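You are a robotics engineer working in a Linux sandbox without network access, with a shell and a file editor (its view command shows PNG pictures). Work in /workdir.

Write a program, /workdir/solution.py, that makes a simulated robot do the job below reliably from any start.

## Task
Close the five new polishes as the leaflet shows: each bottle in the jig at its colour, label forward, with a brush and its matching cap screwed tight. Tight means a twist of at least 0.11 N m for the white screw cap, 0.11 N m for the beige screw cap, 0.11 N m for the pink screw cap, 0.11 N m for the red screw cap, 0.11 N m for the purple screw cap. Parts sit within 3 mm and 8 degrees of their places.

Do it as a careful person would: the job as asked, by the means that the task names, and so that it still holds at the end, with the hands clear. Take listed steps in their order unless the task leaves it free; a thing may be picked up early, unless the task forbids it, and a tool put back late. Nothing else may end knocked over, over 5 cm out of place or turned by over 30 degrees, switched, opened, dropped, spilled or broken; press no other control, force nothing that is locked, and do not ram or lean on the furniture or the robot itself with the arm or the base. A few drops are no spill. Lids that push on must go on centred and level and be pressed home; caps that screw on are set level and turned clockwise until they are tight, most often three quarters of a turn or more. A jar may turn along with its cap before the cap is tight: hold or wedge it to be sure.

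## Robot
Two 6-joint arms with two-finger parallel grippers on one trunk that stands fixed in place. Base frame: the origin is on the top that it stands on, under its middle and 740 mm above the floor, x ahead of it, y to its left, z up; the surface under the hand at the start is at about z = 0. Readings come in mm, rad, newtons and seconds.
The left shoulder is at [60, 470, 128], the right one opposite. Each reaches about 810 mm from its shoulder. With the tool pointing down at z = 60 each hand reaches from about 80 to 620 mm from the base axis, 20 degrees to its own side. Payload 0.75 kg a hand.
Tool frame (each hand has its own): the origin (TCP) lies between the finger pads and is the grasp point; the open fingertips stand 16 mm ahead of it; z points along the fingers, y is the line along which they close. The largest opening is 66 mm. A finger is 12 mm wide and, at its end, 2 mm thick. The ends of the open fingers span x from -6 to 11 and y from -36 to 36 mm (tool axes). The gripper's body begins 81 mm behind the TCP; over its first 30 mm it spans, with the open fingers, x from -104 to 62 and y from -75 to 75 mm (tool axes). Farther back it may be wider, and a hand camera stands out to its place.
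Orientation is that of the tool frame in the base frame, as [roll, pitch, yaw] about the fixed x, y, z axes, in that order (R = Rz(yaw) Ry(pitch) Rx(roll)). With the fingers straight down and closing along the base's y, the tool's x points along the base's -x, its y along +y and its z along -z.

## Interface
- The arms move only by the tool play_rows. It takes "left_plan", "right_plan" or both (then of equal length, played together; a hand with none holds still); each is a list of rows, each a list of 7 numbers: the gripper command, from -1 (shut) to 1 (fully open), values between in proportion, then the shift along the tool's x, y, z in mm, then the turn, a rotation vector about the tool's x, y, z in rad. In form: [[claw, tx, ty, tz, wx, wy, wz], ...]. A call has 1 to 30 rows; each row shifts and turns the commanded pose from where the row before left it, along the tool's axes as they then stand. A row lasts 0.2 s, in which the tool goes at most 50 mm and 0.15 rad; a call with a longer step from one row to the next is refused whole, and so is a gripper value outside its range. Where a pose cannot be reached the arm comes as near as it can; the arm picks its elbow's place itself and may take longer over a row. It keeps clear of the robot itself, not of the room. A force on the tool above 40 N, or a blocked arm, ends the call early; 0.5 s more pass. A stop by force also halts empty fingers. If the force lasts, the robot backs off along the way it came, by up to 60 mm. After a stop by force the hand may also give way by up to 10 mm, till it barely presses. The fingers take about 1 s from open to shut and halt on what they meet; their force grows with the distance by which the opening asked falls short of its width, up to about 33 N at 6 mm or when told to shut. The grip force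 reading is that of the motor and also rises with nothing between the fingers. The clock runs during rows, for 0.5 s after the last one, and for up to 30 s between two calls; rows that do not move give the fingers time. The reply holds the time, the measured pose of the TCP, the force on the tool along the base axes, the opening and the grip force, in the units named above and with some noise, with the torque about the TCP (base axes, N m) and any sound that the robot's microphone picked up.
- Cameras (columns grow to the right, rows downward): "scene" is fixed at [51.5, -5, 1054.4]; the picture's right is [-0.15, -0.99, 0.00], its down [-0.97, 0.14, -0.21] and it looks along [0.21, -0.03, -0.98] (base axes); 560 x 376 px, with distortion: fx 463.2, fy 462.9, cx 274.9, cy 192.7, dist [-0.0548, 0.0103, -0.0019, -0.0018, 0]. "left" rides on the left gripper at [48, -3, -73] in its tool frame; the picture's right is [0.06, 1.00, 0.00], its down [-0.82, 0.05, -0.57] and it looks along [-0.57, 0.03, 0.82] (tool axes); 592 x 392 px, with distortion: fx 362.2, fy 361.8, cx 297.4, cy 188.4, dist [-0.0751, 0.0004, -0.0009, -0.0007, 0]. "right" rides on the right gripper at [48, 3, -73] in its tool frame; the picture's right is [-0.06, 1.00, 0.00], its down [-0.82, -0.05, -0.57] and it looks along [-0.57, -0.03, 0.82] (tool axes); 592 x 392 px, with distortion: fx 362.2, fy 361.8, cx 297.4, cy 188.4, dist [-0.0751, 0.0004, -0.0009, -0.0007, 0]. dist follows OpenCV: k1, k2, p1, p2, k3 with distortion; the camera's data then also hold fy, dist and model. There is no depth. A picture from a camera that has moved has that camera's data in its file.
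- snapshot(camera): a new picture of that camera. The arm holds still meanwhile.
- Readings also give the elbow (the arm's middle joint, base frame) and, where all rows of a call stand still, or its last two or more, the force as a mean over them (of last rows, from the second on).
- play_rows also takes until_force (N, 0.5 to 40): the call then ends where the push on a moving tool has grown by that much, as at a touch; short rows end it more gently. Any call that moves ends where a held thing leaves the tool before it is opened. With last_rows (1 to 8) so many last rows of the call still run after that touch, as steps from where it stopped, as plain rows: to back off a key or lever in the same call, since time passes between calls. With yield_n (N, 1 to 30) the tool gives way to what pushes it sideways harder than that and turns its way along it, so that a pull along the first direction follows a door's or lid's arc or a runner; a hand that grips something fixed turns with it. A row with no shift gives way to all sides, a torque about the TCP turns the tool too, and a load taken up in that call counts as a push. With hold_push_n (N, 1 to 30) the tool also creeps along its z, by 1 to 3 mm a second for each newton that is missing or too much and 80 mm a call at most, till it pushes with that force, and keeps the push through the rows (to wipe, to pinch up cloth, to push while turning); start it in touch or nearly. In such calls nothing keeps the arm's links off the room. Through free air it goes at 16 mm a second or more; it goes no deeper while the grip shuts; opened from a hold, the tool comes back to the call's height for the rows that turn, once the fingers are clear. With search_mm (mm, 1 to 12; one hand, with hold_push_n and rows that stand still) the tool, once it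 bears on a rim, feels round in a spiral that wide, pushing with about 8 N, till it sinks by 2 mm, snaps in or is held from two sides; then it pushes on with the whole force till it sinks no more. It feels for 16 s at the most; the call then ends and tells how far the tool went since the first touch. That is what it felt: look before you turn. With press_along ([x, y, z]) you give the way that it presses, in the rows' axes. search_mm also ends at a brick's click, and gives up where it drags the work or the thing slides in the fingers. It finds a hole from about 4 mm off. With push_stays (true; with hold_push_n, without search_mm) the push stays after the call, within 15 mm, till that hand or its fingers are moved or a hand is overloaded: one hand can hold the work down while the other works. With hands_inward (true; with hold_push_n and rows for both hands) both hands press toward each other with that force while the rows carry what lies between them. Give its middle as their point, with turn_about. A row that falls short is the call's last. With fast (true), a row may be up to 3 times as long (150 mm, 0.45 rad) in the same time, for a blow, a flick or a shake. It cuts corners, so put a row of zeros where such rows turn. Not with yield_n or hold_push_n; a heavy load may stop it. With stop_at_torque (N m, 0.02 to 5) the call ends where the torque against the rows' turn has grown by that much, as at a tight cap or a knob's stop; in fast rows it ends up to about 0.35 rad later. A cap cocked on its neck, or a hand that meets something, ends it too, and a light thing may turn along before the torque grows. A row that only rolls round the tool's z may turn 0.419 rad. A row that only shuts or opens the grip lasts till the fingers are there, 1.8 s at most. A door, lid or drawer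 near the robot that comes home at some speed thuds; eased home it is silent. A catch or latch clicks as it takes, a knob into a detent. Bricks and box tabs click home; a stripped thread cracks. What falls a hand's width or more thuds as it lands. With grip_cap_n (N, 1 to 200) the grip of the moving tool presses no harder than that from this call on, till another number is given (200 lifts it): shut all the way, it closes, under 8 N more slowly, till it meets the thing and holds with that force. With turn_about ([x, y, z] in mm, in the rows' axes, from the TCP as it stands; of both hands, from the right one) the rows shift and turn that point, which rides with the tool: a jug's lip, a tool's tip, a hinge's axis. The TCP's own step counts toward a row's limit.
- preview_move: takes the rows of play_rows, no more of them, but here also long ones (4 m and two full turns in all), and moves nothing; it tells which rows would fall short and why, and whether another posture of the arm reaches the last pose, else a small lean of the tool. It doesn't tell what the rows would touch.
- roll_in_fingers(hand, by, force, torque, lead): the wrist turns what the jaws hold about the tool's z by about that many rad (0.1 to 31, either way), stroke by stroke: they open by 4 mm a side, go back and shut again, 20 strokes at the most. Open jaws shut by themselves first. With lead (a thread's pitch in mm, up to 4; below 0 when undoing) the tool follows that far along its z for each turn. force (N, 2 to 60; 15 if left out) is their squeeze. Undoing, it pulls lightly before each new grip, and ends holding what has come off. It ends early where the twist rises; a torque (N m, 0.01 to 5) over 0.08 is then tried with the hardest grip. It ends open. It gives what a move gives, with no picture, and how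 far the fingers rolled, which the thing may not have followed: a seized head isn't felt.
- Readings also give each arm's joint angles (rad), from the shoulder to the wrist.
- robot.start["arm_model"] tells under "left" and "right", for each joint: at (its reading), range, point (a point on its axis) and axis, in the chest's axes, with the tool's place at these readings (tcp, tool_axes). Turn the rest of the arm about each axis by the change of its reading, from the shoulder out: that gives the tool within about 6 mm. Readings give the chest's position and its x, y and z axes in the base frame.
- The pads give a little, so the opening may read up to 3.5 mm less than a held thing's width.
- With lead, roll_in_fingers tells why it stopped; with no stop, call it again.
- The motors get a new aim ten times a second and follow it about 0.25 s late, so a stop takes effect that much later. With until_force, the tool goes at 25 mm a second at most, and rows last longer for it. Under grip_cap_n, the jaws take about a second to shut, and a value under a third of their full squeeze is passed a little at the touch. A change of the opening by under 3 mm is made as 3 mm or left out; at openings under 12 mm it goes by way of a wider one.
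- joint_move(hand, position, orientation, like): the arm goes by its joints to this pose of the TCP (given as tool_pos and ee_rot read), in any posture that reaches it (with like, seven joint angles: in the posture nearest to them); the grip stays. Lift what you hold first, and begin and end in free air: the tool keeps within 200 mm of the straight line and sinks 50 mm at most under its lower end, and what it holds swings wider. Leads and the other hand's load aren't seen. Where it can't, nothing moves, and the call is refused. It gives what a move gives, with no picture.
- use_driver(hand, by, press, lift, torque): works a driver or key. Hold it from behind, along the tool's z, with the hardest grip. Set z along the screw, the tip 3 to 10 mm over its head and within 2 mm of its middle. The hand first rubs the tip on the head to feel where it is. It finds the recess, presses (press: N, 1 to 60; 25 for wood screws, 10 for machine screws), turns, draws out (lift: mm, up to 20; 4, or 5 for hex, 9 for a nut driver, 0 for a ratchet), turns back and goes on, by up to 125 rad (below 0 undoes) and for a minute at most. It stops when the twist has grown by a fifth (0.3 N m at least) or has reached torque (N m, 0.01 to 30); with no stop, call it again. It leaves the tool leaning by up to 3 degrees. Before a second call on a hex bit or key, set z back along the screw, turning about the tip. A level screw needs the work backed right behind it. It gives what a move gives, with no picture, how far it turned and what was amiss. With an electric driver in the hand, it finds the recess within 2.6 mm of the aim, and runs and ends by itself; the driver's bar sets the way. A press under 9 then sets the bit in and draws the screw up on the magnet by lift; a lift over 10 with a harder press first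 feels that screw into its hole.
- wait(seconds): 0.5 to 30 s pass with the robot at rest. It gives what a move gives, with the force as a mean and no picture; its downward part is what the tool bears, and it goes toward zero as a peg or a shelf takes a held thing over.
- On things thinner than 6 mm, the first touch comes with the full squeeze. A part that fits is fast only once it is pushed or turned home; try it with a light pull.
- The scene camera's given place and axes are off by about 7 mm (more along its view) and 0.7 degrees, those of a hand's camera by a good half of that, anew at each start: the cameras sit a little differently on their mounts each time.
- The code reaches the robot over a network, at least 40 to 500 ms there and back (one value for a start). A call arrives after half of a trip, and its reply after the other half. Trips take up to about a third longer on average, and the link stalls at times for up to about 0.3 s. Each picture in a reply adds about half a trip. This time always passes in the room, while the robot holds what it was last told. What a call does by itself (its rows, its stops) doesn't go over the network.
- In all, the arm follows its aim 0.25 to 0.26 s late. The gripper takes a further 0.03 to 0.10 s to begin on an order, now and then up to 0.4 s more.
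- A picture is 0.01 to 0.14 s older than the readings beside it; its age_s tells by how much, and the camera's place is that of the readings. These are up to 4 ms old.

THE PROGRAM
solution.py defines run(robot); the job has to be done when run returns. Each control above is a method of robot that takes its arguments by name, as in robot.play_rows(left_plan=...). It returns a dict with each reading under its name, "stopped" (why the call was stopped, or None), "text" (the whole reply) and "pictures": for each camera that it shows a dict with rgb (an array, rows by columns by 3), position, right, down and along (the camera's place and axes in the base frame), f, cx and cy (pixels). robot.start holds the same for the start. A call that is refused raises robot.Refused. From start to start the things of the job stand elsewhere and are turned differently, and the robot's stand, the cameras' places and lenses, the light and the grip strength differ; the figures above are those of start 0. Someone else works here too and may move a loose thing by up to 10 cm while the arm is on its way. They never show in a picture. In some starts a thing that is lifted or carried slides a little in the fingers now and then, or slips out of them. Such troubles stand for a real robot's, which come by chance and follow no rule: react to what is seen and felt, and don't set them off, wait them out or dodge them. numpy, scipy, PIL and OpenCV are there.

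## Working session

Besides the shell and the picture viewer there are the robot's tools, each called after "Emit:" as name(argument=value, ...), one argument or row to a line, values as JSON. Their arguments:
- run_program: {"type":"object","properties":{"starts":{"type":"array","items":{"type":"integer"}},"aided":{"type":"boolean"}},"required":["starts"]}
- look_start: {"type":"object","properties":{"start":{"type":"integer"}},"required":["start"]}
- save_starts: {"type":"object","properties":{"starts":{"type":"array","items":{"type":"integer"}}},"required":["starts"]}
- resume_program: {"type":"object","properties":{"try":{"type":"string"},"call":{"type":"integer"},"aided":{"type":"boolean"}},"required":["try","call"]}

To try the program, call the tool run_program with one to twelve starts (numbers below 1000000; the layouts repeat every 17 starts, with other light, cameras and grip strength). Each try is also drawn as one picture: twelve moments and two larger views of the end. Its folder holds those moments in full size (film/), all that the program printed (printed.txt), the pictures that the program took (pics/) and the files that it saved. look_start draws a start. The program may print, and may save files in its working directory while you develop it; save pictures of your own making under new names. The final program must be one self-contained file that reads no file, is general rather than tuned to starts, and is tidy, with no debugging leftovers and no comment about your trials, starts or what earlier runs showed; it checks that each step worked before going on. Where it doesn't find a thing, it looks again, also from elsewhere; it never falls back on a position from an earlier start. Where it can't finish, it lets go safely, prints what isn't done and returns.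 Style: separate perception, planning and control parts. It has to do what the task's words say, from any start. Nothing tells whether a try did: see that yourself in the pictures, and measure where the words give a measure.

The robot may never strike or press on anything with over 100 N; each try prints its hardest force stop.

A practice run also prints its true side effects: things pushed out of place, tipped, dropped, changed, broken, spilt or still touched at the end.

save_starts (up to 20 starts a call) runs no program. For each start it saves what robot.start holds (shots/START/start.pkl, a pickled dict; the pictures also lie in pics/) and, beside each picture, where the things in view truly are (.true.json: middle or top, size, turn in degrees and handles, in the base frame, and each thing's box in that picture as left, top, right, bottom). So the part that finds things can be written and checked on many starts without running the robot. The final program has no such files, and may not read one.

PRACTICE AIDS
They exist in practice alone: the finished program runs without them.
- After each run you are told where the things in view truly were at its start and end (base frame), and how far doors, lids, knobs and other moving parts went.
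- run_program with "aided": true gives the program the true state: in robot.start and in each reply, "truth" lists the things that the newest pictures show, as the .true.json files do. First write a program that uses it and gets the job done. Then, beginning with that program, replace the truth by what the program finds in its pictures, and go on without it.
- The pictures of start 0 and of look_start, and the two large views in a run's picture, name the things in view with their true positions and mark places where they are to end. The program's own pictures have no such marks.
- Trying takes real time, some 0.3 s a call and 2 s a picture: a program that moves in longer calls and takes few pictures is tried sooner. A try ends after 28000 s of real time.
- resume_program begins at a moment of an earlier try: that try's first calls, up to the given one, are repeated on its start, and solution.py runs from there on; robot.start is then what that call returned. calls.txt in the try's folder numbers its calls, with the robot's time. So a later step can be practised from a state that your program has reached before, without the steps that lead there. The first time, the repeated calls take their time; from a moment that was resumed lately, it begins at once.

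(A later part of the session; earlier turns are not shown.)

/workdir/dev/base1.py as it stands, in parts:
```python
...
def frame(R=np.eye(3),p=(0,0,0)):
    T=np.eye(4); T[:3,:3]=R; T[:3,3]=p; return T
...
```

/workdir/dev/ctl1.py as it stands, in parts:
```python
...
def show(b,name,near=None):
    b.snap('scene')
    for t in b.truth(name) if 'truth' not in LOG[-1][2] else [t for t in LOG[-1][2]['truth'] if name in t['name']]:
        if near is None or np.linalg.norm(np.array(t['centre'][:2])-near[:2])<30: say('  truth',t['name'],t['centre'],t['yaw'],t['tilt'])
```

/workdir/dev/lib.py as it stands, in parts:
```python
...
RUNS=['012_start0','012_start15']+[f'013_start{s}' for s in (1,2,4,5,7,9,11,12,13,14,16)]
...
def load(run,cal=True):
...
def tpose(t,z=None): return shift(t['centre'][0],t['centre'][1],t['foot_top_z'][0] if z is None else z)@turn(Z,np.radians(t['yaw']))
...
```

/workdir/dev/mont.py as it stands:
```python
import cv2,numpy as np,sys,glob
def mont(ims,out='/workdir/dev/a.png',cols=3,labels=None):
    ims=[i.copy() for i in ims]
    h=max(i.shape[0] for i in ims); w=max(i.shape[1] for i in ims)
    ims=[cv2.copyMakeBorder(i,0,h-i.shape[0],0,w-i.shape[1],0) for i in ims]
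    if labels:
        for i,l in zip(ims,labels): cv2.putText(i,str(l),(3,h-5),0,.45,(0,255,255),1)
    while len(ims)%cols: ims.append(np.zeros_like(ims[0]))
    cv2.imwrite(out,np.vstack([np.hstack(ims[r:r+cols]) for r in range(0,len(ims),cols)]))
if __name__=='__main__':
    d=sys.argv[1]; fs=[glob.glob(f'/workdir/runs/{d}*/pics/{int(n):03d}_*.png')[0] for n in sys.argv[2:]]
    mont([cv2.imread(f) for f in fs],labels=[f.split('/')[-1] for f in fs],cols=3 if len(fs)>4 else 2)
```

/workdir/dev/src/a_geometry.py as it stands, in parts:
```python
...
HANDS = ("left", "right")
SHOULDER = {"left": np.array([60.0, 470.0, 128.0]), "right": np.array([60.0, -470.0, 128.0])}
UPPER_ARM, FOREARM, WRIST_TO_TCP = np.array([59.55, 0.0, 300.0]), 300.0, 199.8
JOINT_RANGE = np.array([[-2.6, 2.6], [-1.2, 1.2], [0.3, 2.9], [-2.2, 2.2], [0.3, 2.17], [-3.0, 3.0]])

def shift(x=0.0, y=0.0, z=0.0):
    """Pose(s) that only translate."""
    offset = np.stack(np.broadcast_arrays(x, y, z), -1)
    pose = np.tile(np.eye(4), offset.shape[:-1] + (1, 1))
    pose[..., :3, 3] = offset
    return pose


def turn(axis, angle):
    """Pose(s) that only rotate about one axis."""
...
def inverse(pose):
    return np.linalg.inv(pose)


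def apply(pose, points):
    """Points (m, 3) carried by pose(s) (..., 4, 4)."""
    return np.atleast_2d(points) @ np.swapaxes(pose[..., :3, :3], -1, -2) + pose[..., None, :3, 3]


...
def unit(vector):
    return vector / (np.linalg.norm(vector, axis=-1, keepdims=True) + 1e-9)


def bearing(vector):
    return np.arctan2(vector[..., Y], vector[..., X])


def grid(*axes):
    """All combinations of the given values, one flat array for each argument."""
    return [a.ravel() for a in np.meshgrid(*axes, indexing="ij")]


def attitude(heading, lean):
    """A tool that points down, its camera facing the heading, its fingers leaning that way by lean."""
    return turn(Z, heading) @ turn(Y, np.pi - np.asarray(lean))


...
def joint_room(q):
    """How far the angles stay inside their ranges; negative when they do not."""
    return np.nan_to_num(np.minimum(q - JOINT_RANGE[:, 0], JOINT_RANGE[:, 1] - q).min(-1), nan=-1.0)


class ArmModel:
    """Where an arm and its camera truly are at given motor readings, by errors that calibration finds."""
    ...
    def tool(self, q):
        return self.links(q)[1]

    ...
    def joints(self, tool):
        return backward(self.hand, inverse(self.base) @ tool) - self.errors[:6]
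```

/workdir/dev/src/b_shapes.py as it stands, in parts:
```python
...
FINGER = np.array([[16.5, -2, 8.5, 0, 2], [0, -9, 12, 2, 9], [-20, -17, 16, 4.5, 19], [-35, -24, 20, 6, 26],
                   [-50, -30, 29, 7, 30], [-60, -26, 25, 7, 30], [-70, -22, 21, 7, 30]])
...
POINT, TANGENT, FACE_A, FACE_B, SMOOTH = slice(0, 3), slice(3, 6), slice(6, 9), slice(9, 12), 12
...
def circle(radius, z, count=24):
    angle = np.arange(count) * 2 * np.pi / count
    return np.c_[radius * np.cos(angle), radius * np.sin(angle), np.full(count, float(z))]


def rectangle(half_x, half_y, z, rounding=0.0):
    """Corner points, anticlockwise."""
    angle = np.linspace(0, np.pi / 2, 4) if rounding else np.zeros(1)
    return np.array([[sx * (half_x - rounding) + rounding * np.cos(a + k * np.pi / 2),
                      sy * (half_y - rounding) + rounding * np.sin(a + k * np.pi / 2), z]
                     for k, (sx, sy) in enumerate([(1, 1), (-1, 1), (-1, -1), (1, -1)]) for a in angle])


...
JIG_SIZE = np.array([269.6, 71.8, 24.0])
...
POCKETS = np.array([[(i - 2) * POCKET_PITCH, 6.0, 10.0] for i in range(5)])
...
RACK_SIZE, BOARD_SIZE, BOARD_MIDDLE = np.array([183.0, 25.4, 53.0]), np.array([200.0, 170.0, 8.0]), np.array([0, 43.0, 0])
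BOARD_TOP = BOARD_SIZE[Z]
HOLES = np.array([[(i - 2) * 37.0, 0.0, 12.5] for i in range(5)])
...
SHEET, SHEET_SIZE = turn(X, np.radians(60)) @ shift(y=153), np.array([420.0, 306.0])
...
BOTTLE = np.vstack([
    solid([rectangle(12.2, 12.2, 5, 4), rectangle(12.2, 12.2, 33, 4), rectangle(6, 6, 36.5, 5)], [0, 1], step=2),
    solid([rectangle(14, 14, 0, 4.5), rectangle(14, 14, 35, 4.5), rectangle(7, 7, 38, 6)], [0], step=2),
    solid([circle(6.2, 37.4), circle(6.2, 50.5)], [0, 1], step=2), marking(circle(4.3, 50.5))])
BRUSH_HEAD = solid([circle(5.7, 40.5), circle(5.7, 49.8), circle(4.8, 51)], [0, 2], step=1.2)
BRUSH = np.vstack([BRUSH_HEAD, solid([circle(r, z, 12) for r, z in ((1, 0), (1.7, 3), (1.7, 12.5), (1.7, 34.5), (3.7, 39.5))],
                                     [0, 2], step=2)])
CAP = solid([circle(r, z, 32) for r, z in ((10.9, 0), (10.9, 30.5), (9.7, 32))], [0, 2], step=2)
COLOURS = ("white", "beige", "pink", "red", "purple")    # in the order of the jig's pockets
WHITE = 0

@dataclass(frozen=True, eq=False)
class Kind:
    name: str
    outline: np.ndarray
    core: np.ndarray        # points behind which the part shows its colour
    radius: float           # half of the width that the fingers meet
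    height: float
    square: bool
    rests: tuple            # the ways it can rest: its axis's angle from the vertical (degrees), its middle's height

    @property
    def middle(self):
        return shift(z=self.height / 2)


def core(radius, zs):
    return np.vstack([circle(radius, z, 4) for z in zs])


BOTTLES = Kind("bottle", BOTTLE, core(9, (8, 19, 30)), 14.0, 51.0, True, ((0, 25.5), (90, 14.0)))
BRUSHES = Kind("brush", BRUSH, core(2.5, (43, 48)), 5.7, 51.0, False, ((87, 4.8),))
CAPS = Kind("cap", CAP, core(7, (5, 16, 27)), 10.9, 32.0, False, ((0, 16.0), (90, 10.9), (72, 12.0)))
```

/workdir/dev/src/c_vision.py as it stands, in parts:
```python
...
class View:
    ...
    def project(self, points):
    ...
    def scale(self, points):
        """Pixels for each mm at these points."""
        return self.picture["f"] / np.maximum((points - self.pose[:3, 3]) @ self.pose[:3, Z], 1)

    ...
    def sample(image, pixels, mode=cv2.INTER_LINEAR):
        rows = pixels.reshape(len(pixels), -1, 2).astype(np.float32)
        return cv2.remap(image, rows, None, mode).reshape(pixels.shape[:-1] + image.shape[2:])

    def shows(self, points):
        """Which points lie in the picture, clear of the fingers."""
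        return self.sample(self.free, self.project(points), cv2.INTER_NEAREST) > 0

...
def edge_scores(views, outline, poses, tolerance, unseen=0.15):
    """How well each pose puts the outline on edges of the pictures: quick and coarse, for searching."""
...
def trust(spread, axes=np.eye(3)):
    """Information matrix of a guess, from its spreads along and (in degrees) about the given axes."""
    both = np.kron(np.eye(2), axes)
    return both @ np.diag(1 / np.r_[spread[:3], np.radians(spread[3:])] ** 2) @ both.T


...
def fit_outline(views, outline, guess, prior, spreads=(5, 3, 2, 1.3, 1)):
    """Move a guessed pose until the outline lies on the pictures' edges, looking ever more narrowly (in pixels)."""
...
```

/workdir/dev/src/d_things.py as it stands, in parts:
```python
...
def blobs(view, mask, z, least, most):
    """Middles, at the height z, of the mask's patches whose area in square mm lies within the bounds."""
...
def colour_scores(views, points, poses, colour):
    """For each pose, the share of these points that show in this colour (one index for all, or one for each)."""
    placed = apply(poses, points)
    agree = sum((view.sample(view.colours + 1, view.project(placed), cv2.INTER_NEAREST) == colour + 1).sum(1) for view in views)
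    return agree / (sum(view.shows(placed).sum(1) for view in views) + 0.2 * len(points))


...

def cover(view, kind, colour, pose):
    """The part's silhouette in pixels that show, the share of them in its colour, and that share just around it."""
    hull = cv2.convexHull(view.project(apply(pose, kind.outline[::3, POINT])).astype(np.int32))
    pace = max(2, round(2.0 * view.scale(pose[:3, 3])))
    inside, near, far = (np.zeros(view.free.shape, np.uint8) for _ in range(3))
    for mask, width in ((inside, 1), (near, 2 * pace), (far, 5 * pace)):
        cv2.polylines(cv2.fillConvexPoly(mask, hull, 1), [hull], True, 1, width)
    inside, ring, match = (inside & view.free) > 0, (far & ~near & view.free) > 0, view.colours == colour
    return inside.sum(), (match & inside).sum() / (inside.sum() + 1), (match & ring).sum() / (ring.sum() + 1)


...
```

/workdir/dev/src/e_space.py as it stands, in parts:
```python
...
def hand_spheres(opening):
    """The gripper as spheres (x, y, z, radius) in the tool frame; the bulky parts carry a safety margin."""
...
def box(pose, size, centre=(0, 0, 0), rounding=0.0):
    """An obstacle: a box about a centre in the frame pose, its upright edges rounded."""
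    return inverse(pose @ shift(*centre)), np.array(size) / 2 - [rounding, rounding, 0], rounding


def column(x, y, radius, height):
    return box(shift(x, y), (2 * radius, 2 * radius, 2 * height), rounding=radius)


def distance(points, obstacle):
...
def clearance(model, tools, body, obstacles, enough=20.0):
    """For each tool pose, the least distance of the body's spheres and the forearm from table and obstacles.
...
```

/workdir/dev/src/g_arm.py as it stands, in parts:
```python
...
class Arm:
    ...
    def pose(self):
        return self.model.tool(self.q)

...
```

```bash
cd /workdir/dev/src; python - <<'E'
p='b_shapes.py'; s=open(p).read()
a=s.index("@dataclass(frozen=True, eq=False)\nclass Kind")
s=s[:a]+'''@dataclass(frozen=True, eq=False)
class Kind:
    """What the parts of one kind have in common."""
    name: str
    outline: np.ndarray
    core: np.ndarray        # points behind which the part shows its colour
    square: bool
    sections: tuple         # its body from the bottom up: half width, lower and upper height
    rests: tuple            # the ways it can rest: its axis's angle from the vertical (degrees), its middle's height
    pinches: tuple          # where to take it, best first: the height on it, and how far the fingertips go beyond
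    leans: tuple            # the angles (degrees) between the fingers and its axis that may be used
    seat: float             # the height of its lower end over the table when it is set in its place
    entry: float            # how far above that it can first meet what takes it

    @property
    def height(self):
        return self.sections[-1][2]

    @property
    def width(self):
        return 2 * max(section[0] for section in self.sections)

    @property
    def middle(self):
        return shift(z=self.height / 2)


def core(radius, zs):
    return np.vstack([circle(radius, z, 4) for z in zs])


BOTTLES = Kind("bottle", BOTTLE, core(9, (8, 19, 30)), square=True, sections=((14, 0, 37), (6.3, 37, 51)),
               rests=((0, 25.5), (90, 14)), pinches=((27, 7), (29, 5)), leans=tuple(range(-50, 51, 10)),
               seat=10.0, entry=14.0)
BRUSHES = Kind("brush", BRUSH, core(2.5, (43, 48)), square=False, sections=((2, 0, 40.5), (5.7, 40.5, 51)),
               rests=((87, 4.8),), pinches=((47, 4), (48, 3), (45.5, 1)), leans=tuple(range(-95, 96, 5)),
               seat=20.5, entry=40.5)
CAPS = Kind("cap", CAP, core(7, (5, 16, 27)), square=False, sections=((10.9, 0, 32),),
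            rests=((0, 16), (90, 10.9), (72, 12)), pinches=((21, 5), (21, 3)), leans=tuple(range(-140, 141, 5)),
            seat=55.0, entry=16.5)
TIGHT_SEAT, THREAD_PITCH = 49.0, 3.0
'''
open(p,'w').write(s)

p='d_things.py'; s=open(p).read()
a=s.index("def cover(")
s=s[:a]+'''@dataclass(eq=False)
class Part:
    """A bottle, brush or cap, and what is known of it."""
    kind: Kind
    colour: int
    pose: np.ndarray = None                     # None while it has not been found
    sunk: float = -1.0                          # up to this height it is hidden in what holds it
    oriented: bool = False                      # whether its label's side, or its mouth's end, is known
    views: list = field(default_factory=list)   # close views of it where it is now
    pocket: int = None                          # where it has been set in
    tight: bool = False

    def __str__(self):
        return "brush" if self.kind is BRUSHES else f"{COLOURS[self.colour]} {self.kind.name}"

    @property
    def middle(self):
        return (self.pose @ self.kind.middle)[:3, 3]

    @property
    def outline(self):
        return self.kind.outline[self.kind.outline[:, Z] > self.sunk]


def silhouette(view, part, pose):
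    return cv2.convexHull(view.project(apply(pose, part.outline[::3, POINT])).astype(np.int32))


def cover(view, part, pose):
    """The part's silhouette in pixels that show, the share of them in its colour, and that share just around it."""
    hull, pace = silhouette(view, part, pose), int(np.clip(2 * view.scale(pose[:3, 3]), 2, 10))
    inside, near, far = (np.zeros(view.free.shape, np.uint8) for _ in range(3))
    for mask, width in ((inside, 1), (near, 2 * pace), (far, 5 * pace)):
        cv2.polylines(cv2.fillConvexPoly(mask, hull, 1), [hull], True, 1, width)
    inside, ring, match = (inside & view.free) > 0, (far & ~near & view.free) > 0, view.colours == part.colour
    return inside.sum(), (match & inside).sum() / (inside.sum() + 1), (match & ring).sum() / (ring.sum() + 1)


def likeness(views, part, fit):
    """How much the pictures look like the part at the fitted pose: near 1 for the part itself, under 0.5 for none."""
    if part.kind is BRUSHES:
        return (fit.quality + 0.15) * min(1.0, fit.shown / 0.4)
    area, fill, spill = np.array([cover(view, part, fit.pose) for view in views]).T
    fill, spill = (area @ share / (area.sum() + 1) for share in (fill, spill))
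    return (fit.quality + 0.3 * fill - spill * (part.sunk < 0)) * min(1.0, fill / 0.25, fit.shown / 0.4)


def best_views(views, point, count):
    """The sharpest few views that show the neighbourhood of a point."""
    around = point + circle(14, 0, 8)
    worth = [view.shows(around).mean() ** 3 * view.scale(point) for view in views]
    return [views[i] for i in np.argsort(worth)[::-1][:count] if worth[i] > 0.1]


def fit_about(views, part, pose, height, prior, spreads):
    """Fit a part, the prior applying to the point at this height on its axis."""
    centred = part.outline - np.r_[0, 0, height, np.zeros(10)]
    fit = fit_outline(views, centred, pose @ shift(z=height), prior, spreads)
    fit.pose = fit.pose @ shift(z=-height)
    return fit


def is_upright(pose):
    return abs(pose[Z, Z]) > 0.95


def refit(views, part, pose, slide=3.0, tilt=0.2):
    """A resting part's pose near the given one, and its likeness. One that lies does not roll."""
    kind = part.kind
    spins = [tilt, tilt, 8 if kind.square else 0.2] if is_upright(pose) else [8, 0.3 if kind.square else 5, 0.2]
    prior = trust([slide] * 3 + spins, pose[:3, :3])
    prior[Z, Z] += 1 / 1.5 ** 2
    fit = fit_about(views, part, pose, (max(part.sunk, 0) + kind.height) / 2, prior, (3, 2, 1.3, 1))
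    return fit.pose, likeness(views, part, fit)


def rest_poses(kind, point):
    """For each way in which a part may rest on the table or a board, its poses with the middle about above the point."""
    for (tilt, height), level in itertools.product(kind.rests, (0.0, BOARD_TOP)):
        span = 2 * np.pi if tilt else np.pi / 2 if kind.square else 0.1
        x, y, yaw = grid(np.arange(-9, 10, 3), np.arange(-9, 10, 3), np.arange(0, span, np.pi / 12))
        middles = shift(point[X] + x, point[Y] + y, level + height) @ turn(Z, yaw) @ turn(Y, np.radians(tilt))
        yield middles @ inverse(kind.middle)


def fit_part(views, part, point):
    """The best pose for a part that rests near the point, and its likeness."""
    views = best_views(views, point, 4)
    if not views:
        return None, 0.0
    guesses = []
    for poses in rest_poses(part.kind, point):
        colouring = colour_scores(views, part.kind.core, poses, part.colour)
        keep = np.argsort(-colouring)[:max(49, len(poses) // 4)]
        scores = edge_scores(views, part.outline[::3], poses[keep], 3) + 0.3 * colouring[keep]
        guesses.append((scores.max(), poses[keep[np.argmax(scores)]]))
    guesses.sort(key=lambda guess: -guess[0])
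    return max((refit(views, part, pose) for _, pose in guesses[:4]), key=lambda found: found[1])


def colour_spots(views, colour):
    """Places where patches of this colour and of a part's size show."""
    points = [point for view in views for point in blobs(view, view.colours == colour, 20.0, 170, 2600)]
    spots = []
    for point in points:
        if all(np.linalg.norm(point - spot) > 14 for spot in spots):
            spots.append(np.median([other for other in points if np.linalg.norm(other - point) < 14], 0))
    return spots


def fit_held(view, part, hold):
    """The pose in the tool frame of a part that was held like this, and its likeness."""
    prior = trust([1.5, 0.7, 1.5, 0.4, 2.5, 0.4], view.tool[:3, :3])
    fit = fit_about([view], part, view.tool @ hold, part.kind.pinches[0][0], prior, (7, 5, 3, 2, 1.3))
    return inverse(view.tool) @ fit.pose, likeness([view], part, fit)


def unhidden(eye, points, obstacles):
    """Whether no obstacle lies between the eye and any of the points."""
    rays = points[:, None] + unit(eye - points)[:, None] * np.arange(4, 110, 4)[:, None]
    return all(distance(rays, obstacle).min() > 0 for obstacle in obstacles)


def sharpness(eye, face):
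    """Pixels for each mm, about, of a flat face (a pose with z pointing out of it) where it is most foreshortened."""
    way = eye - face[:3, 3]
    return 362 * (way @ face[:3, Z]) / (way ** 2).sum(-1)


def label_evidence(view, face):
    """Above zero where a bottle's face shows a bright label with a dark line of text, below zero where it is blank."""
    def detail(image):
        return cv2.GaussianBlur(image, (0, 0), 1.2) - cv2.GaussianBlur(image, (0, 0), 5)

    x, y = np.meshgrid(np.arange(-15, 15.1, 0.5), np.arange(16, -18.1, -0.5))
    label = sum(shade * ((np.abs(x) < half_x) & (np.abs(y - row) < half_y)) for shade, half_x, half_y, row in LABEL_PRINT)
    label = detail(cv2.GaussianBlur(label.astype(np.float32), (0, 0), 1))
    pixels = view.project(apply(face, np.c_[x.ravel(), y.ravel(), 0 * x.ravel()])).reshape(*x.shape, 2)
    seen = detail(np.log(view.sample(view.rgb, pixels)[..., 0] + 0.02))
    match = sum(cv2.matchTemplate(seen[top - 6:bottom + 6, left - 4:right + 4], label[top:bottom, left:right],
                                  cv2.TM_CCOEFF_NORMED) for top, bottom, left, right in ((12, 55, 6, 55), (22, 43, 12, 49)))
    return (match.max() / 2 - 0.57) / 0.1


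def mouth_evidence(view, face):
    """Above zero where a cap's end shows a dark hole, below zero where it is closed."""
    def light(*radii):
        points = apply(face, np.vstack([circle(radius, 0) for radius in radii]))
        return np.median(np.log(view.sample(view.rgb, view.project(points)).sum(1) + 0.03))

    return (light(8.3, 9) - light(1.5, 3, 4.5) - 0.22) / 0.1


def telling_faces(part):
    """The poses that a part might have for all that its outline tells, each with the face that would then be marked."""
    if part.kind is BOTTLES:
        return [(pose, pose @ LABEL) for pose in part.pose @ turn(Z, np.arange(4) * np.pi / 2)]
    return [(pose, pose @ turn(X, np.pi)) for pose in (part.pose, part.pose @ shift(z=CAPS.height) @ turn(Y, np.pi))]


def legibility(part, eye, face, obstacles):
    """From 0 to 1, how well the mark on a face can be made out from there."""
    least = 0.4 if part.kind is BOTTLES else 0.25
    share = np.clip((sharpness(eye, face) - least) / 0.3, 0, 1)
    return share if share > 0 and unhidden(eye, apply(face, rectangle(7, 6, 0)), obstacles) else 0.0


def face_evidence(part, views, obstacles):
    """For each telling face, what the views say for (+) or against (-) its bearing the label or the mouth."""
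    read = label_evidence if part.kind is BOTTLES else mouth_evidence
    evidence = []
    for _, face in telling_faces(part):
        weights = [(view, legibility(part, view.pose[:3, 3], face, obstacles)) for view in views
                   if view.shows(apply(face, rectangle(12, 11, 0, 5))).all()]
        evidence.append(sum(weight * np.clip(read(view, face), -1.6, 1.6) for view, weight in weights if weight))
    return np.clip(evidence, -2, 3)
'''
open(p,'w').write(s)
p='b_shapes.py'; s=open(p).read()
s=s.replace('''BRUSH_HEAD =''','''LABEL = shift(0, -14, 23.5) @ turn(X, np.pi / 2)
LABEL_PRINT = ((1, 10.4, 8.5, 0), (-0.8, 7.5, 1.8, 0), (-0.2, 8, 1.1, 5.7), (-0.2, 4, 1.1, -5.5))  # shade, half sizes, y
BRUSH_HEAD =''',1)
open(p,'w').write(s)
E
cat > f_plan.py <<'E'


# ======================================================================================================================
# Planning: the scene, grips and moves
# ======================================================================================================================

TIP, PAD = FINGER[0, 0], 3.2    # z of the fingertips and x of their middle, in the tool frame
LEEWAY = 9.0                    # how much wider than a part the fingers open
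STANDOFF = 45.0                 # how far above a grip the hand arrives and leaves
ROBOT = ([column(0, 0, 50, 50), column(0, 0, 40, 100), column(0, 0, 21, 1100)]
         + [column(*SHOULDER[hand][:2], 115, 90) for hand in HANDS])


class Scene:
    """Where the things are, as far as that is known."""

    def __init__(self):
        self.jig = self.rack = self.leaflet = None
        self.mapped = False
        self.bottles, self.caps = ([Part(kind, colour) for colour in range(5)] for kind in (BOTTLES, CAPS))
        self.brushes = [Part(BRUSHES, WHITE, oriented=True) for _ in range(5)]
        self.no_room = []       # ground that is not bare table

    @property
    def parts(self):
        return self.bottles + self.brushes + self.caps

    def seat(self, kind, pocket):
        """The pose of a part that has been set in its place."""
        return self.jig @ shift(*POCKETS[pocket, :2], kind.seat)

    def furniture(self):
        stand = box(shift(400) @ turn(Z, -np.pi / 2) @ turn(X, np.radians(54)), (700, 340, 200), (0, 170, -100))
        if self.leaflet is not None:
            stand = box(self.leaflet @ SHEET, (*SHEET_SIZE + [30, 10], 200), (0, 0, -95))
        things = ROBOT + [stand]
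        if self.jig is not None:
            things.append(box(self.jig, JIG_SIZE, (0, 0, JIG_SIZE[Z] / 2)))
        if self.rack is not None:
            things.append(box(self.rack, RACK_SIZE, (0, 0, RACK_SIZE[Z] / 2)))
            things.append(box(self.rack, BOARD_SIZE * [1, 1, 2], BOARD_MIDDLE, 10))
        return things

    def bodies(self, *left_out):
        return [box(part.pose, (2 * half, 2 * half, top - foot), (0, 0, (foot + top) / 2), min(half, 4.5 if half == 14 else half))
                for part in self.parts if part.pose is not None and part not in left_out
                for half, foot, top in part.kind.sections]

    def obstacles(self, *left_out):
        """All that a hand must keep clear of; until the parts have been mapped, that is all the space they could fill."""
        unknown = [] if self.mapped else [box(shift(), (1200, 1400, 140))]
        return self.furniture() + self.bodies(*left_out) + unknown

    def is_open_ground(self, point):
        """Whether a part could lie there: on the table, and not in the robot or behind the leaflet's foot."""
        along, behind, _ = apply(inverse(self.leaflet), point)[0]
        return (point[X] > -60 and abs(point[Y]) < 620 and not (behind > -8 and abs(along) < 260 + behind / 2)
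                and min(distance(point, obstacle) for obstacle in ROBOT) > 0)

    def free_spots(self, part, count=6):
        """Well spread places on the bare table with the most room around them."""
        points = np.column_stack(grid(np.arange(90, 400, 20), np.arange(-380, 381, 20), [2.0]))
        room = np.min([distance(points, obstacle) for obstacle in self.obstacles(part) + self.no_room], 0)
        worth = np.minimum(room, 75) - 0.03 * np.abs(points[:, Y]) - 0.03 * np.abs(points[:, X] - 230)
        spots = []
        for i in np.argsort(-worth):
            if room[i] > 32 and self.is_open_ground(points[i]) and all(np.linalg.norm(points[i] - s) > 90 for s in spots):
                spots.append(points[i])
        return spots[:count]


def held_spheres(kind, hold):
    """A held part as spheres in the tool frame."""
    rows = [[0, 0, z, half * (1.25 if half == 14 else 1)] for half, foot, top in kind.sections
            for z in np.linspace(foot + 0.7 * half, top - 0.7 * half, 4)]
    return np.c_[apply(hold, np.array(rows)[:, :3]), np.array(rows)[:, 3]]


def grips(kind):
    """Tool poses in a part's frame, and how much each is disliked."""
    side, lean, choice = grid(np.arange(4 if kind.square else 1) * np.pi / 2, np.radians(kind.leans), range(len(kind.pinches)))
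    height, depth = np.array(kind.pinches)[choice].T
    return shift(z=height) @ attitude(side, lean) @ shift(-PAD, 0, depth - TIP), 0.6 * np.abs(lean - 0.03) + 0.35 * choice


def twins(kind, pose):
    """The poses that come to the same, with a level line for the fingers to close along."""
    return pose[None] if kind.square else pose @ turn(Z, np.arange(0, 6.28, np.pi / 12 if is_upright(pose) else np.pi))


def ease(model, tools, kind, obstacles):
    """How easily an arm works at these tool poses and on the way down to them: up to 3, or -inf where it cannot."""
    flat = tools.reshape(-1, 4, 4)
    body = hand_spheres(kind.width + LEEWAY)
    result = np.full(len(flat), -np.inf)
    room = np.min([joint_room(model.joints(shift(z=height) @ flat)) for height in (0, STANDOFF + 10)], 0)
    able = np.flatnonzero((room > 0.07) & (apply(flat, body[-20:, :3])[..., Z].min(1) > 15))
    low = clearance(model, flat[able], body, obstacles, 4)
    able, low = able[low > 0.8], low[low > 0.8]
    above = np.min([clearance(model, shift(z=height) @ flat[able], body, obstacles, 8) for height in (8, 22, STANDOFF)], 0)
    value = np.minimum(low / 3, 1) + above / 8 + np.minimum(room[able] / 0.3, 1)
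    result[able] = np.where(above > 0.8, value, -np.inf)
    return result.reshape(tools.shape[:-2])


@dataclass
class Move:
    """One hand takes a part with this grip (its pose in the part's frame) and sets it at the goal."""
    model: ArmModel
    part: Part
    grip: np.ndarray
    goal: np.ndarray
    final: bool     # False where the part is only laid down, to be taken anew
    worth: float


class Planner:
    """Finds how a part gets to its goal: in one move or, where no grip suits both ends, by way of the table."""

    def __init__(self, models, scene, part):
        self.models, self.scene, self.part = models, scene, part
        self.grips, self.dislike = grips(part.kind)
        self.obstacles = scene.obstacles(part)
        lowest = apply(part.pose, part.kind.outline[:, POINT])[:, Z].min()
        if BOARD_TOP / 2 < lowest < 1.5 * BOARD_TOP and part.kind is not CAPS and part.sunk < 0:
            self.obstacles.append(column(*part.middle[:2], 45, BOARD_TOP))
        self.taking = {model: self.rate(model, part.pose) for model in models}

    def rate(self, model, pose, among=None):
        """The ease of each grip (columns) on each twin (rows) of a pose; only grips among the given ones are rated."""
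        poses = twins(self.part.kind, pose)
        among = np.ones(len(self.grips), bool) if among is None else among
        result = np.full((len(poses), len(self.grips)), -np.inf)
        result[:, among] = ease(model, poses[:, None] @ self.grips[among], self.part.kind, self.obstacles)
        return result

    def worth(self, first, second):
        first, second = first.max(0), second.max(0)
        return 0.6 * np.minimum(first, second) + 0.2 * (first + second) - self.dislike

    def move(self, goal, final=True):
        """The best single move to the goal, or None."""
        moves = []
        for model, taking in self.taking.items():
            worth = self.worth(taking, self.rate(model, goal, np.isfinite(taking.max(0))))
            best = np.argmax(worth)
            if np.isfinite(worth[best]):
                twin = twins(self.part.kind, self.part.pose)[np.argmax(taking[:, best])]
                moves.append(Move(model, self.part, inverse(self.part.pose) @ twin @ self.grips[best], goal, final, worth[best]))
        return max(moves, key=lambda move: move.worth, default=None)

    def detour(self, goal):
        """The best move to a place on the table from which another leads to the goal, or None."""
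        setting = {model: self.rate(model, goal) for model in self.models}
        best, most = None, -np.inf
        for rest in table_rests(self.scene, self.part):
            onward = max(self.worth(self.rate(model, rest, np.isfinite(there.max(0))), there).max()
                         for model, there in setting.items())
            move = self.move(rest, final=False) if onward > most else None
            if move and min(move.worth, onward) > most:
                best, most = move, min(move.worth, onward)
        return best


def table_rests(scene, part):
    """Poses in which a part may be put down on the bare table."""
    for spot, (tilt, height) in itertools.product(scene.free_spots(part), part.kind.rests[:1 if part.kind.square else 2]):
        for yaw in np.arange(0, 6.28, np.pi / 6) if tilt or part.kind.square else [0.0]:
            yield shift(*spot[:2], height) @ turn(Z, yaw) @ turn(Y, np.radians(tilt)) @ inverse(part.kind.middle)


def screwing_sweep(model, cap, obstacles):
    """An upright tool pose on the cap and the widest turn of the wrist that is free from there; None if none is."""
    q = model.joints(cap @ shift(z=CAPS.height - 5) @ attitude(0.0, 0.0))
    if np.isnan(q).any():
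        return None, 0.0
    angles = np.linspace(-2.8, 2.8, 57)
    tools = model.tool(np.c_[np.tile(q[:5], (len(angles), 1)), angles])
    body = hand_spheres(CAPS.width + LEEWAY + 2)
    free = np.min([clearance(model, shift(z=height) @ tools, body, obstacles) for height in (-7, 0, 25)], 0) > 3
    runs = [list(run) for is_free, run in itertools.groupby(range(len(angles)), lambda i: free[i]) if is_free]
    if not runs:
        return None, 0.0
    run = max(runs, key=len)
    return tools[run[0]], angles[run[-1]] - angles[run[0]]
E
cd ..; cat > t38.py <<'E'
from lib import *
import json
M={h:ArmModel(h,np.eye(4)) for h in HANDS}; rng=np.random.default_rng(0)
LF={0:(482,20,-79),15:(405,-12,-84),1:(457,-24,-85),2:(414,77,-80),4:(419,59,-102),5:(467,99,-98),7:(421,91,-92),9:(447,-1,-88),11:(467,-56,-93),12:(465,100,-84),13:(431,115,-100),14:(335,0,-86),16:(381,78,-90),3:(414,50,-90),6:(467,100,-90),8:(414,50,-90),10:(414,50,-90)}
def scene(s):
    T={}
    for f in glob.glob(f'/workdir/shots/{s}/pics/*.true.json'):
        for t in [v for v in json.load(open(f)).values() if isinstance(v,list) and v and isinstance(v[0],dict)][0]: T[t['name']+(str(t['centre']) if 'brush' in t['name'] else '')]=t
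    for r in RUNS:
        if r.endswith(f'start{s}'):
            for n,k,x in pickle.load(open(f'/workdir/runs/{r}/log.pkl','rb'))[::-1]:
                for t in x.get('truth',[]): T[t['name']+(str(t['centre']) if 'brush' in t['name'] else '')]=t
    return T
if not os.path.exists('truths.pkl'): pickle.dump({s:scene(s) for s in range(17)},open('truths.pkl','wb'))
TT=pickle.load(open('truths.pkl','rb'))
for s in map(int,sys.argv[1:]) if sys.argv[1:] else range(17):
    T=TT[s]; S=Scene(); S.mapped=True; S.jig=tpose(T['capping jig'],0); S.leaflet=shift(*LF[s][:2])@turn(Z,np.radians(LF[s][2]))
    B=np.array([t['centre'] for k,t in T.items() if 'brush' in k]); d=B[np.argmax(B[:,1])]-B[np.argmin(B[:,1])]; S.rack=shift(*B.mean(0)[:2])@turn(Z,bearing(d))
    for i,p in enumerate(S.brushes): p.pose=S.rack@shift(*HOLES[i]); p.sunk=40.5
    for c,n in enumerate(COLOURS):
        S.bottles[c].pose=tpose(T[f'square {n} bottle']); S.no_room.append(column(*S.bottles[c].pose[:2,3],60,8)); t=T[f'{n} screw cap']
        S.caps[c].pose=shift(*t['centre'])@turn(Z,np.radians(t['yaw']-90+(180*rng.integers(2) if t['tilt']==90 else 0)))@turn(Y,np.radians(t['tilt']))@inverse(CAPS.middle)
    t0=time.time(); out=[]
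    def desc(m):
        T=m.part.pose@m.grip; return f"{m.model.hand[0]}{np.degrees(np.arctan2(-m.grip[Z,X],-m.grip[Z,Z])):.0f}/{m.worth:.1f}"
    def do(cands,k):
        kind=cands[0].kind; goal=S.seat(kind,k); P=[Planner(list(M.values()),S,p) for p in cands]
        m=max(filter(None,[p.move(goal) for p in P]),key=lambda m:m.worth,default=None); txt=''
        if m is None:
            m=P[0].detour(goal)
            if m is None: out.append('FAIL'); m=Move(None,cands[0],None,goal,True,0); m.part.pose=goal; m.part.pocket=k; return
            txt='['+desc(m)+']'; m.part.pose=m.goal; m=Planner(list(M.values()),S,m.part).move(goal)
        out.append(txt+desc(m)); m.part.pose=goal; m.part.pocket=k
    far=lambda h: sorted(range(5),key=lambda k:-np.linalg.norm(S.seat(BOTTLES,k)[:2,3]-SHOULDER[h][:2]))
    for k in far('left'): do([S.bottles[k]],k)
    out.append('|')
    for k in far('right'): do([b for b in S.brushes if b.pocket is None],k)
    out.append('|')
    for k in far('right'):
        do([S.caps[k]],k); out[-1]+='~%.1f'%max(screwing_sweep(m,S.caps[k].pose,S.obstacles(S.caps[k]))[1] for m in M.values())
    print(s,' '.join(out),f'{time.time()-t0:.0f}s',flush=True)
E
python t38.py
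```

```text
0 l20/2.8 l10/2.9 l0/3.0 l0/3.0 l0/3.0 | r20/2.4 r-5/2.7 r0/2.8 r0/2.8 r0/2.8 | r55/2.4~5.6 r-30/2.7~5.6 r-30/2.7~5.6 r60/2.3~5.6 r-60/2.4~5.6 6s
1 l20/2.8 l10/2.9 l0/3.0 l0/3.0 l0/3.0 | r20/2.4 r-5/2.7 r0/2.8 r0/2.8 r0/2.8 | r50/2.5~5.6 r90/1.4~5.6 r95/1.5~5.6 r-65/2.3~5.6 r-40/2.5~5.6 7s
2 l0/3.0 l0/3.0 l0/3.0 l0/3.0 l0/3.0 | r30/2.2 r15/2.5 r0/2.8 r0/2.8 r0/2.8 | r50/2.5~5.6 l95/2.0~5.6 r45/2.5~5.6 r-40/2.6~5.6 [r-105/1.7]r90/2.1~5.6 8s
3 l0/3.0 l0/3.0 l0/3.0 l0/3.0 l0/3.0 | r30/2.2 r15/2.5 r0/2.8 r0/2.8 r0/2.8 | r-30/2.6~5.6 r-70/1.9~5.6 r45/2.5~5.6 l-30/2.7~5.6 r-60/2.4~5.6 6s
4 l0/3.0 l0/3.0 l0/3.0 l0/3.0 l0/3.0 | r5/2.7 r0/2.8 r0/2.8 r0/2.8 r0/2.8 | r10/2.9~5.6 r-70/1.1~5.6 r45/2.5~5.6 r-40/2.6~5.6 [r-75/2.1]r-65/2.3~4.0 9s
5 l0/3.0 l0/3.0 l0/3.0 l0/3.0 l0/3.0 | l20/2.3 l30/2.2 r20/2.4 r5/2.7 r0/2.8 | r45/2.5~5.6 r-70/2.2~5.6 r-30/2.7~5.6 r-30/2.7~5.6 r-60/2.4~5.6 5s
6 l0/3.0 l0/3.0 l0/3.0 l0/3.0 l0/3.0 | l20/2.3 l30/2.2 r20/2.4 r5/2.7 r0/2.8 | r65/2.2~5.6 l95/1.4~5.6 r75/2.2~5.6 l-45/2.4~5.6 r-50/2.5~5.6 6s
7 l0/3.0 l0/3.0 l0/3.0 l0/3.0 l0/3.0 | l-15/2.5 l25/2.3 r15/2.5 r0/2.8 r0/2.8 | r75/1.7~5.6 r60/2.4~5.6 r-70/0.9~5.6 [r-105/1.9]l90/1.9~5.6 FAIL~5.6 10s
8 l0/3.0 l0/3.0 l0/3.0 l0/3.0 l0/3.0 | r30/2.2 r15/2.5 r0/2.8 r0/2.8 r0/2.8 | r30/2.7~5.6 [l-100/1.9]r70/2.3~5.6 r65/2.3~5.6 l-60/2.4~5.6 [r140/1.3]r90/2.1~5.6 11s
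9 l30/2.7 l10/2.9 l0/3.0 l0/3.0 l0/3.0 | r15/2.5 r0/2.8 r0/2.8 r0/2.8 r0/2.8 | r-35/2.6~5.6 r85/1.2~5.6 r45/2.5~5.6 r-30/2.7~5.6 FAIL~5.6 8s
10 l0/3.0 l0/3.0 l0/3.0 l0/3.0 l0/3.0 | r30/2.2 r15/2.5 r0/2.8 r0/2.8 r0/2.8 | r-40/2.6~5.6 r15/2.9~5.6 r80/1.9~5.6 r-55/2.4~5.6 FAIL~5.6 9s
11 r30/2.6 l-20/2.8 l10/2.9 l0/3.0 l0/3.0 | r-5/2.6 r0/2.8 r0/2.8 r0/2.8 r0/2.8 | r75/2.2~5.6 r60/2.4~5.6 FAIL~5.6 r70/2.3~5.6 [r-130/1.4]r-55/2.4~5.6 10s
12 l0/3.0 l0/3.0 l0/3.0 l0/3.0 l0/3.0 | r25/2.3 r15/2.5 r0/2.8 r0/2.8 r0/2.8 | r-30/2.7~5.6 r75/1.8~5.6 r45/2.5~5.6 r80/2.2~5.6 r-40/2.5~5.6 6s
13 l0/3.0 l0/3.0 l0/3.0 l0/3.0 l0/3.0 | r30/2.2 r20/2.4 r0/2.8 r0/2.8 r0/2.8 | r30/2.7~5.6 r75/2.2~5.6 FAIL~5.6 r-50/2.5~5.6 r45/2.5~5.6 8s
14 l10/2.9 l0/3.0 l0/3.0 l0/3.0 l0/3.0 | r15/2.5 r0/2.8 r0/2.8 r0/2.8 r0/2.8 | r45/2.5~5.6 r0/3.0~5.6 r45/2.5~5.6 r0/3.0~5.6 [r-100/1.3]l-40/2.4~5.6 9s
15 l0/3.0 l0/3.0 l0/3.0 l0/3.0 l0/3.0 | r25/2.3 r10/2.5 r0/2.8 r0/2.8 r0/2.8 | r80/1.3~5.6 r75/2.2~5.6 FAIL~5.6 l-55/2.4~5.6 r75/2.1~5.6 8s
16 l0/3.0 l0/3.0 l0/3.0 l0/3.0 l0/3.0 | r30/2.2 r15/2.4 r5/2.7 r0/2.8 r0/2.8 | r65/2.3~5.6 [r-80/2.1]l-55/2.4~5.6 [r-100/1.9]l-70/2.1~5.6 r-30/2.7~5.6 r45/2.5~5.6 10s
```

```bash
cd /workdir/dev; python - <<'E'
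import pickle,numpy as np
s=pickle.load(open('/workdir/shots/0/start.pkl','rb'))
m=s['arm_model']['right']; print({k:v for k,v in m.items() if k!='joints'} if 'joints' in m else m)
for j in m.get('joints',[]): print(j)
E
cat > t39.py <<'E'
from lib import *
ims=[]
for run,i in (('013_start13',10),('013_start13',11),('012_start15',11),('013_start11',11),('013_start9',5),('013_start9',7)):
    M,V,T=load(run); v=V[i]; im=(255*(v.picture['rgb'][...,::-1]/255.)**.6).astype(np.uint8)
    for r,z,c in ((115,0,(0,255,0)),(100,25,(0,255,255)),(60,60,(0,0,255))):
        for u in v.project(circle(r,z,90)+SHOULDER[v.model.hand]*[1,1,0]): cv2.circle(im,tuple(np.round(u).astype(int)),1,c,-1)
    ims.append(im)
ims[-1]=cv2.resize(cv2.imread(glob.glob('/workdir/shots/1/pics/*scene.png')[0])[60:260,330:560],None,fx=2,fy=1.96,interpolation=cv2.INTER_CUBIC)
mont(ims)
E
python t39.py
```

```text
{'at': [0.71157, 0.13055, 0.0, 1.44217, 0.00035, 1.58424, 0.70494], 'range': [[-3.05433, 3.05433], [-1.81514, 1.22173], [0.0, 0.0], [0.03491, 3.10669], [-3.05433, 3.05433], [-1.8326, 2.19911], [-3.05433, 3.05433]], 'point': [[60.0, -470.0, -48.0], [60.0, -470.0, 0.0], [60.0, -470.0, 0.0], [134.3, -406.0, 289.7], [285.7, -275.3, 289.4], [361.5, -210.0, 289.2], [360.2, -211.1, 184.4]], 'axis': [[0.0, 0.0, 1.0], [-0.653, 0.7573, 0.0], [0.0, 0.0, 0.0], [-0.653, 0.7573, 0.0], [0.7573, 0.653, -0.0019], [-0.653, 0.7573, 0.0004], [-0.0118, -0.0097, -0.9999]], 'slides': [False, False, False, False, False, False, False], 'tcp': [359.2, -212.0, 89.4], 'tool_axes': [[-0.9999, -0.0058, 0.0111], [-0.0059, 0.9999, -0.0096], [-0.0111, -0.0097, -0.9999]]}
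```

View /workdir/dev/a.png

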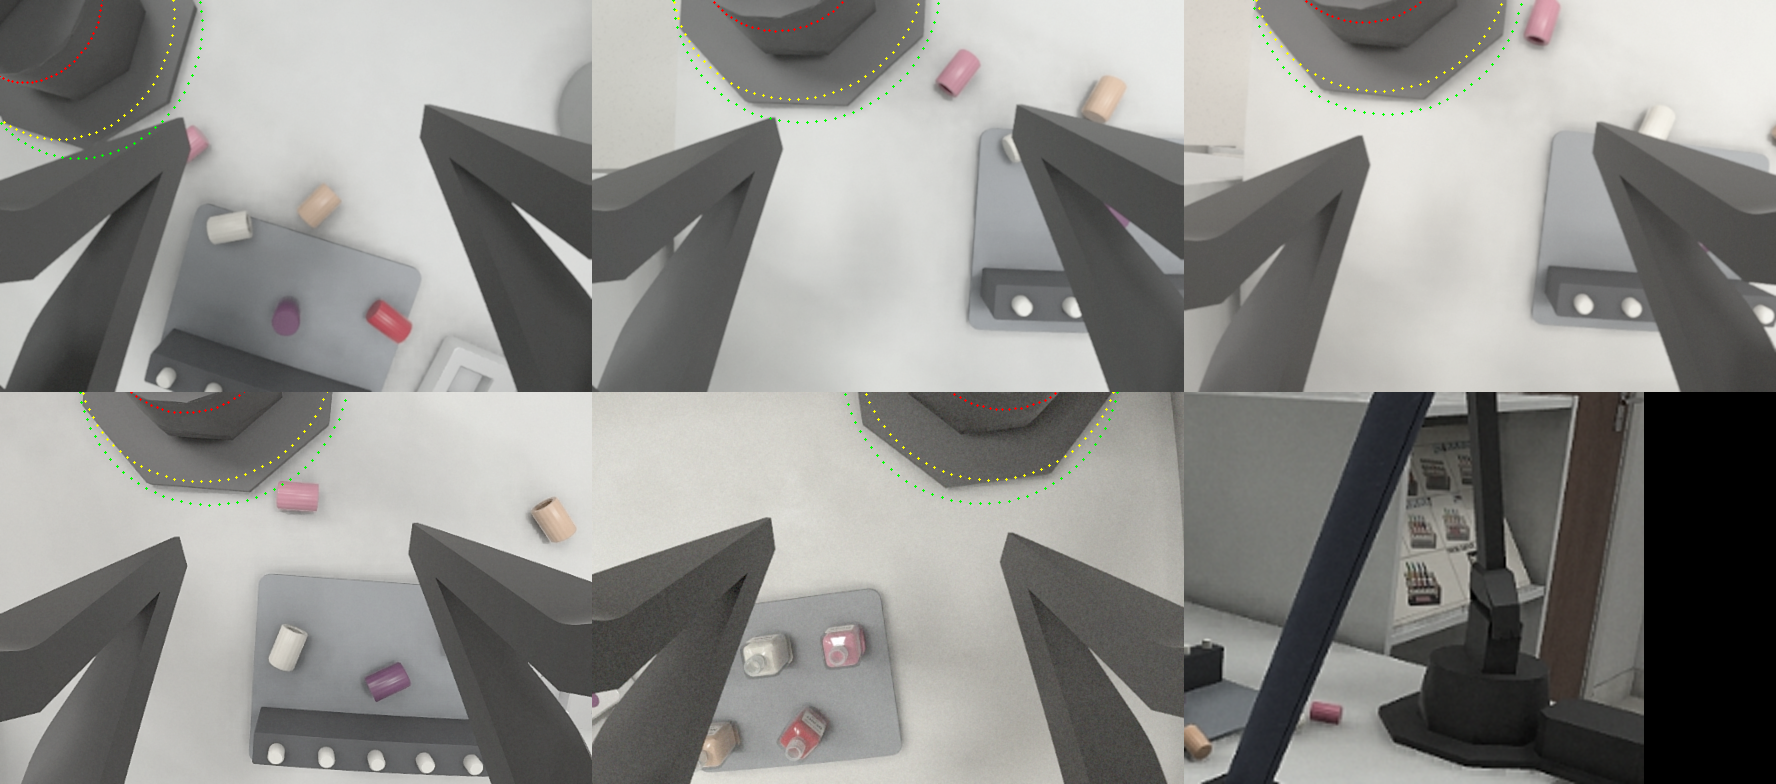

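```bash
cd /workdir/dev; python - <<'E'
p='src/f_plan.py'; s=open(p).read()
s=s.replace("[column(*SHOULDER[hand][:2], 115, 90) for hand in HANDS])","[column(*SHOULDER[hand][:2], *size) for hand in HANDS for size in ((112, 14), (74, 84), (55, 180))])")
s=s.replace("0.6 * np.abs(lean - 0.03) + 0.35 * choice","0.35 * choice + 0.01 * (lean < 0)")
s=s.replace('''    """The poses that come to the same, with a level line for the fingers to close along."""
    return pose[None] if kind.square else pose @ turn(Z, np.arange(0, 6.28, np.pi / 12 if is_upright(pose) else np.pi))
''','''    """The poses that come to the same; for a part that lies, only those that let the fingers close about level."""
    if kind.square:
        return pose[None]
    if is_upright(pose):
        return pose @ turn(Z, np.arange(0, 6.28, np.pi / 12))
    return pose @ turn(Z, np.add(*grid([0, np.pi], np.radians([0, -12, 12, -24, 24]))))
''')
s=s.replace('''    result[able] = np.where(above > 0.8, value, -np.inf)
''','''    lean = np.arccos(np.clip(-flat[able, Z, Z], -1, 1))
    value -= 0.6 * lean + 1.5 * np.maximum(lean - 0.9, 0) + 1.5 * np.abs(flat[able, Z, Y])
    result[able] = np.where(above > 0.8, value, -np.inf)
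''')
open(p,'w').write(s)
p='src/a_geometry.py'; s=open(p).read()
s=s.replace("[-1.2, 1.2], [0.3, 2.9]","[-1.6, 1.2], [0.3, 3.0]")
open(p,'w').write(s)
E
python t38.py | cut -d'|' -f3
```

```text
 r55/2.4~5.6 r45/2.5~5.6 r45/2.5~5.6 r50/2.5~5.6 r-60/2.2~5.6 6s
 r50/2.5~5.6 r70/1.8~5.6 r-70/1.8~5.6 r-65/2.1~5.6 r-40/2.5~5.6 6s
 r50/2.5~5.6 r-70/1.9~5.6 r45/2.5~5.6 r-45/2.5~5.6 [r-105/2.6]r45/2.5~5.6 9s
 r45/2.5~5.6 r-70/1.9~5.6 r45/2.5~5.6 l-45/2.5~5.6 r-60/2.2~5.6 6s
 r-5/2.9~5.6 r75/1.6~5.6 r45/2.5~5.6 r-40/2.5~5.6 r70/1.5~4.0 7s
 r45/2.4~5.6 r65/2.0~5.6 r45/2.5~5.6 r-45/2.5~5.6 r-60/2.2~5.6 6s
 r65/2.0~5.6 l90/1.3~5.6 r50/2.5~5.6 l-50/2.4~5.6 r-50/2.5~5.6 5s
 r65/1.6~5.6 r55/2.4~5.6 r60/2.2~5.6 [r-105/2.8]l45/2.5~5.6 r85/0.9~5.6 8s
 r30/2.7~5.6 [l-100/2.9]l45/2.5~5.6 r65/2.1~5.6 r-50/2.4~5.6 [r140/2.3]l-45/2.5~5.6 11s
 r45/2.5~5.6 r65/1.9~5.6 r45/2.5~5.6 r45/2.5~5.6 r60/1.8~5.6 7s
 r45/2.5~5.6 r15/2.8~5.6 r70/1.9~5.6 r-55/2.4~5.6 r75/1.6~5.6 7s
 r-50/2.4~5.6 r60/2.3~5.6 r90/0.8~5.6 r70/2.0~5.6 r90/1.2~5.6 7s
 r-45/2.5~5.6 r70/1.9~5.6 r45/2.5~5.6 l-65/1.9~5.6 r-45/2.5~5.6 6s
 r30/2.6~5.6 r65/2.0~5.6 r45/2.5~5.6 r-50/2.5~5.6 r45/2.5~5.6 6s
 r45/2.5~5.6 r0/3.0~5.6 r45/2.5~5.6 r0/3.0~5.6 [r120/2.7]l45/2.5~5.6 9s
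 r65/2.0~5.6 r65/2.0~5.6 r-65/1.9~5.6 l-55/2.4~5.6 r-65/2.0~5.6 6s
 r65/2.1~5.6 l90/1.2~5.6 r-70/1.2~5.6 r45/2.5~5.6 r45/2.5~5.6 6s
```

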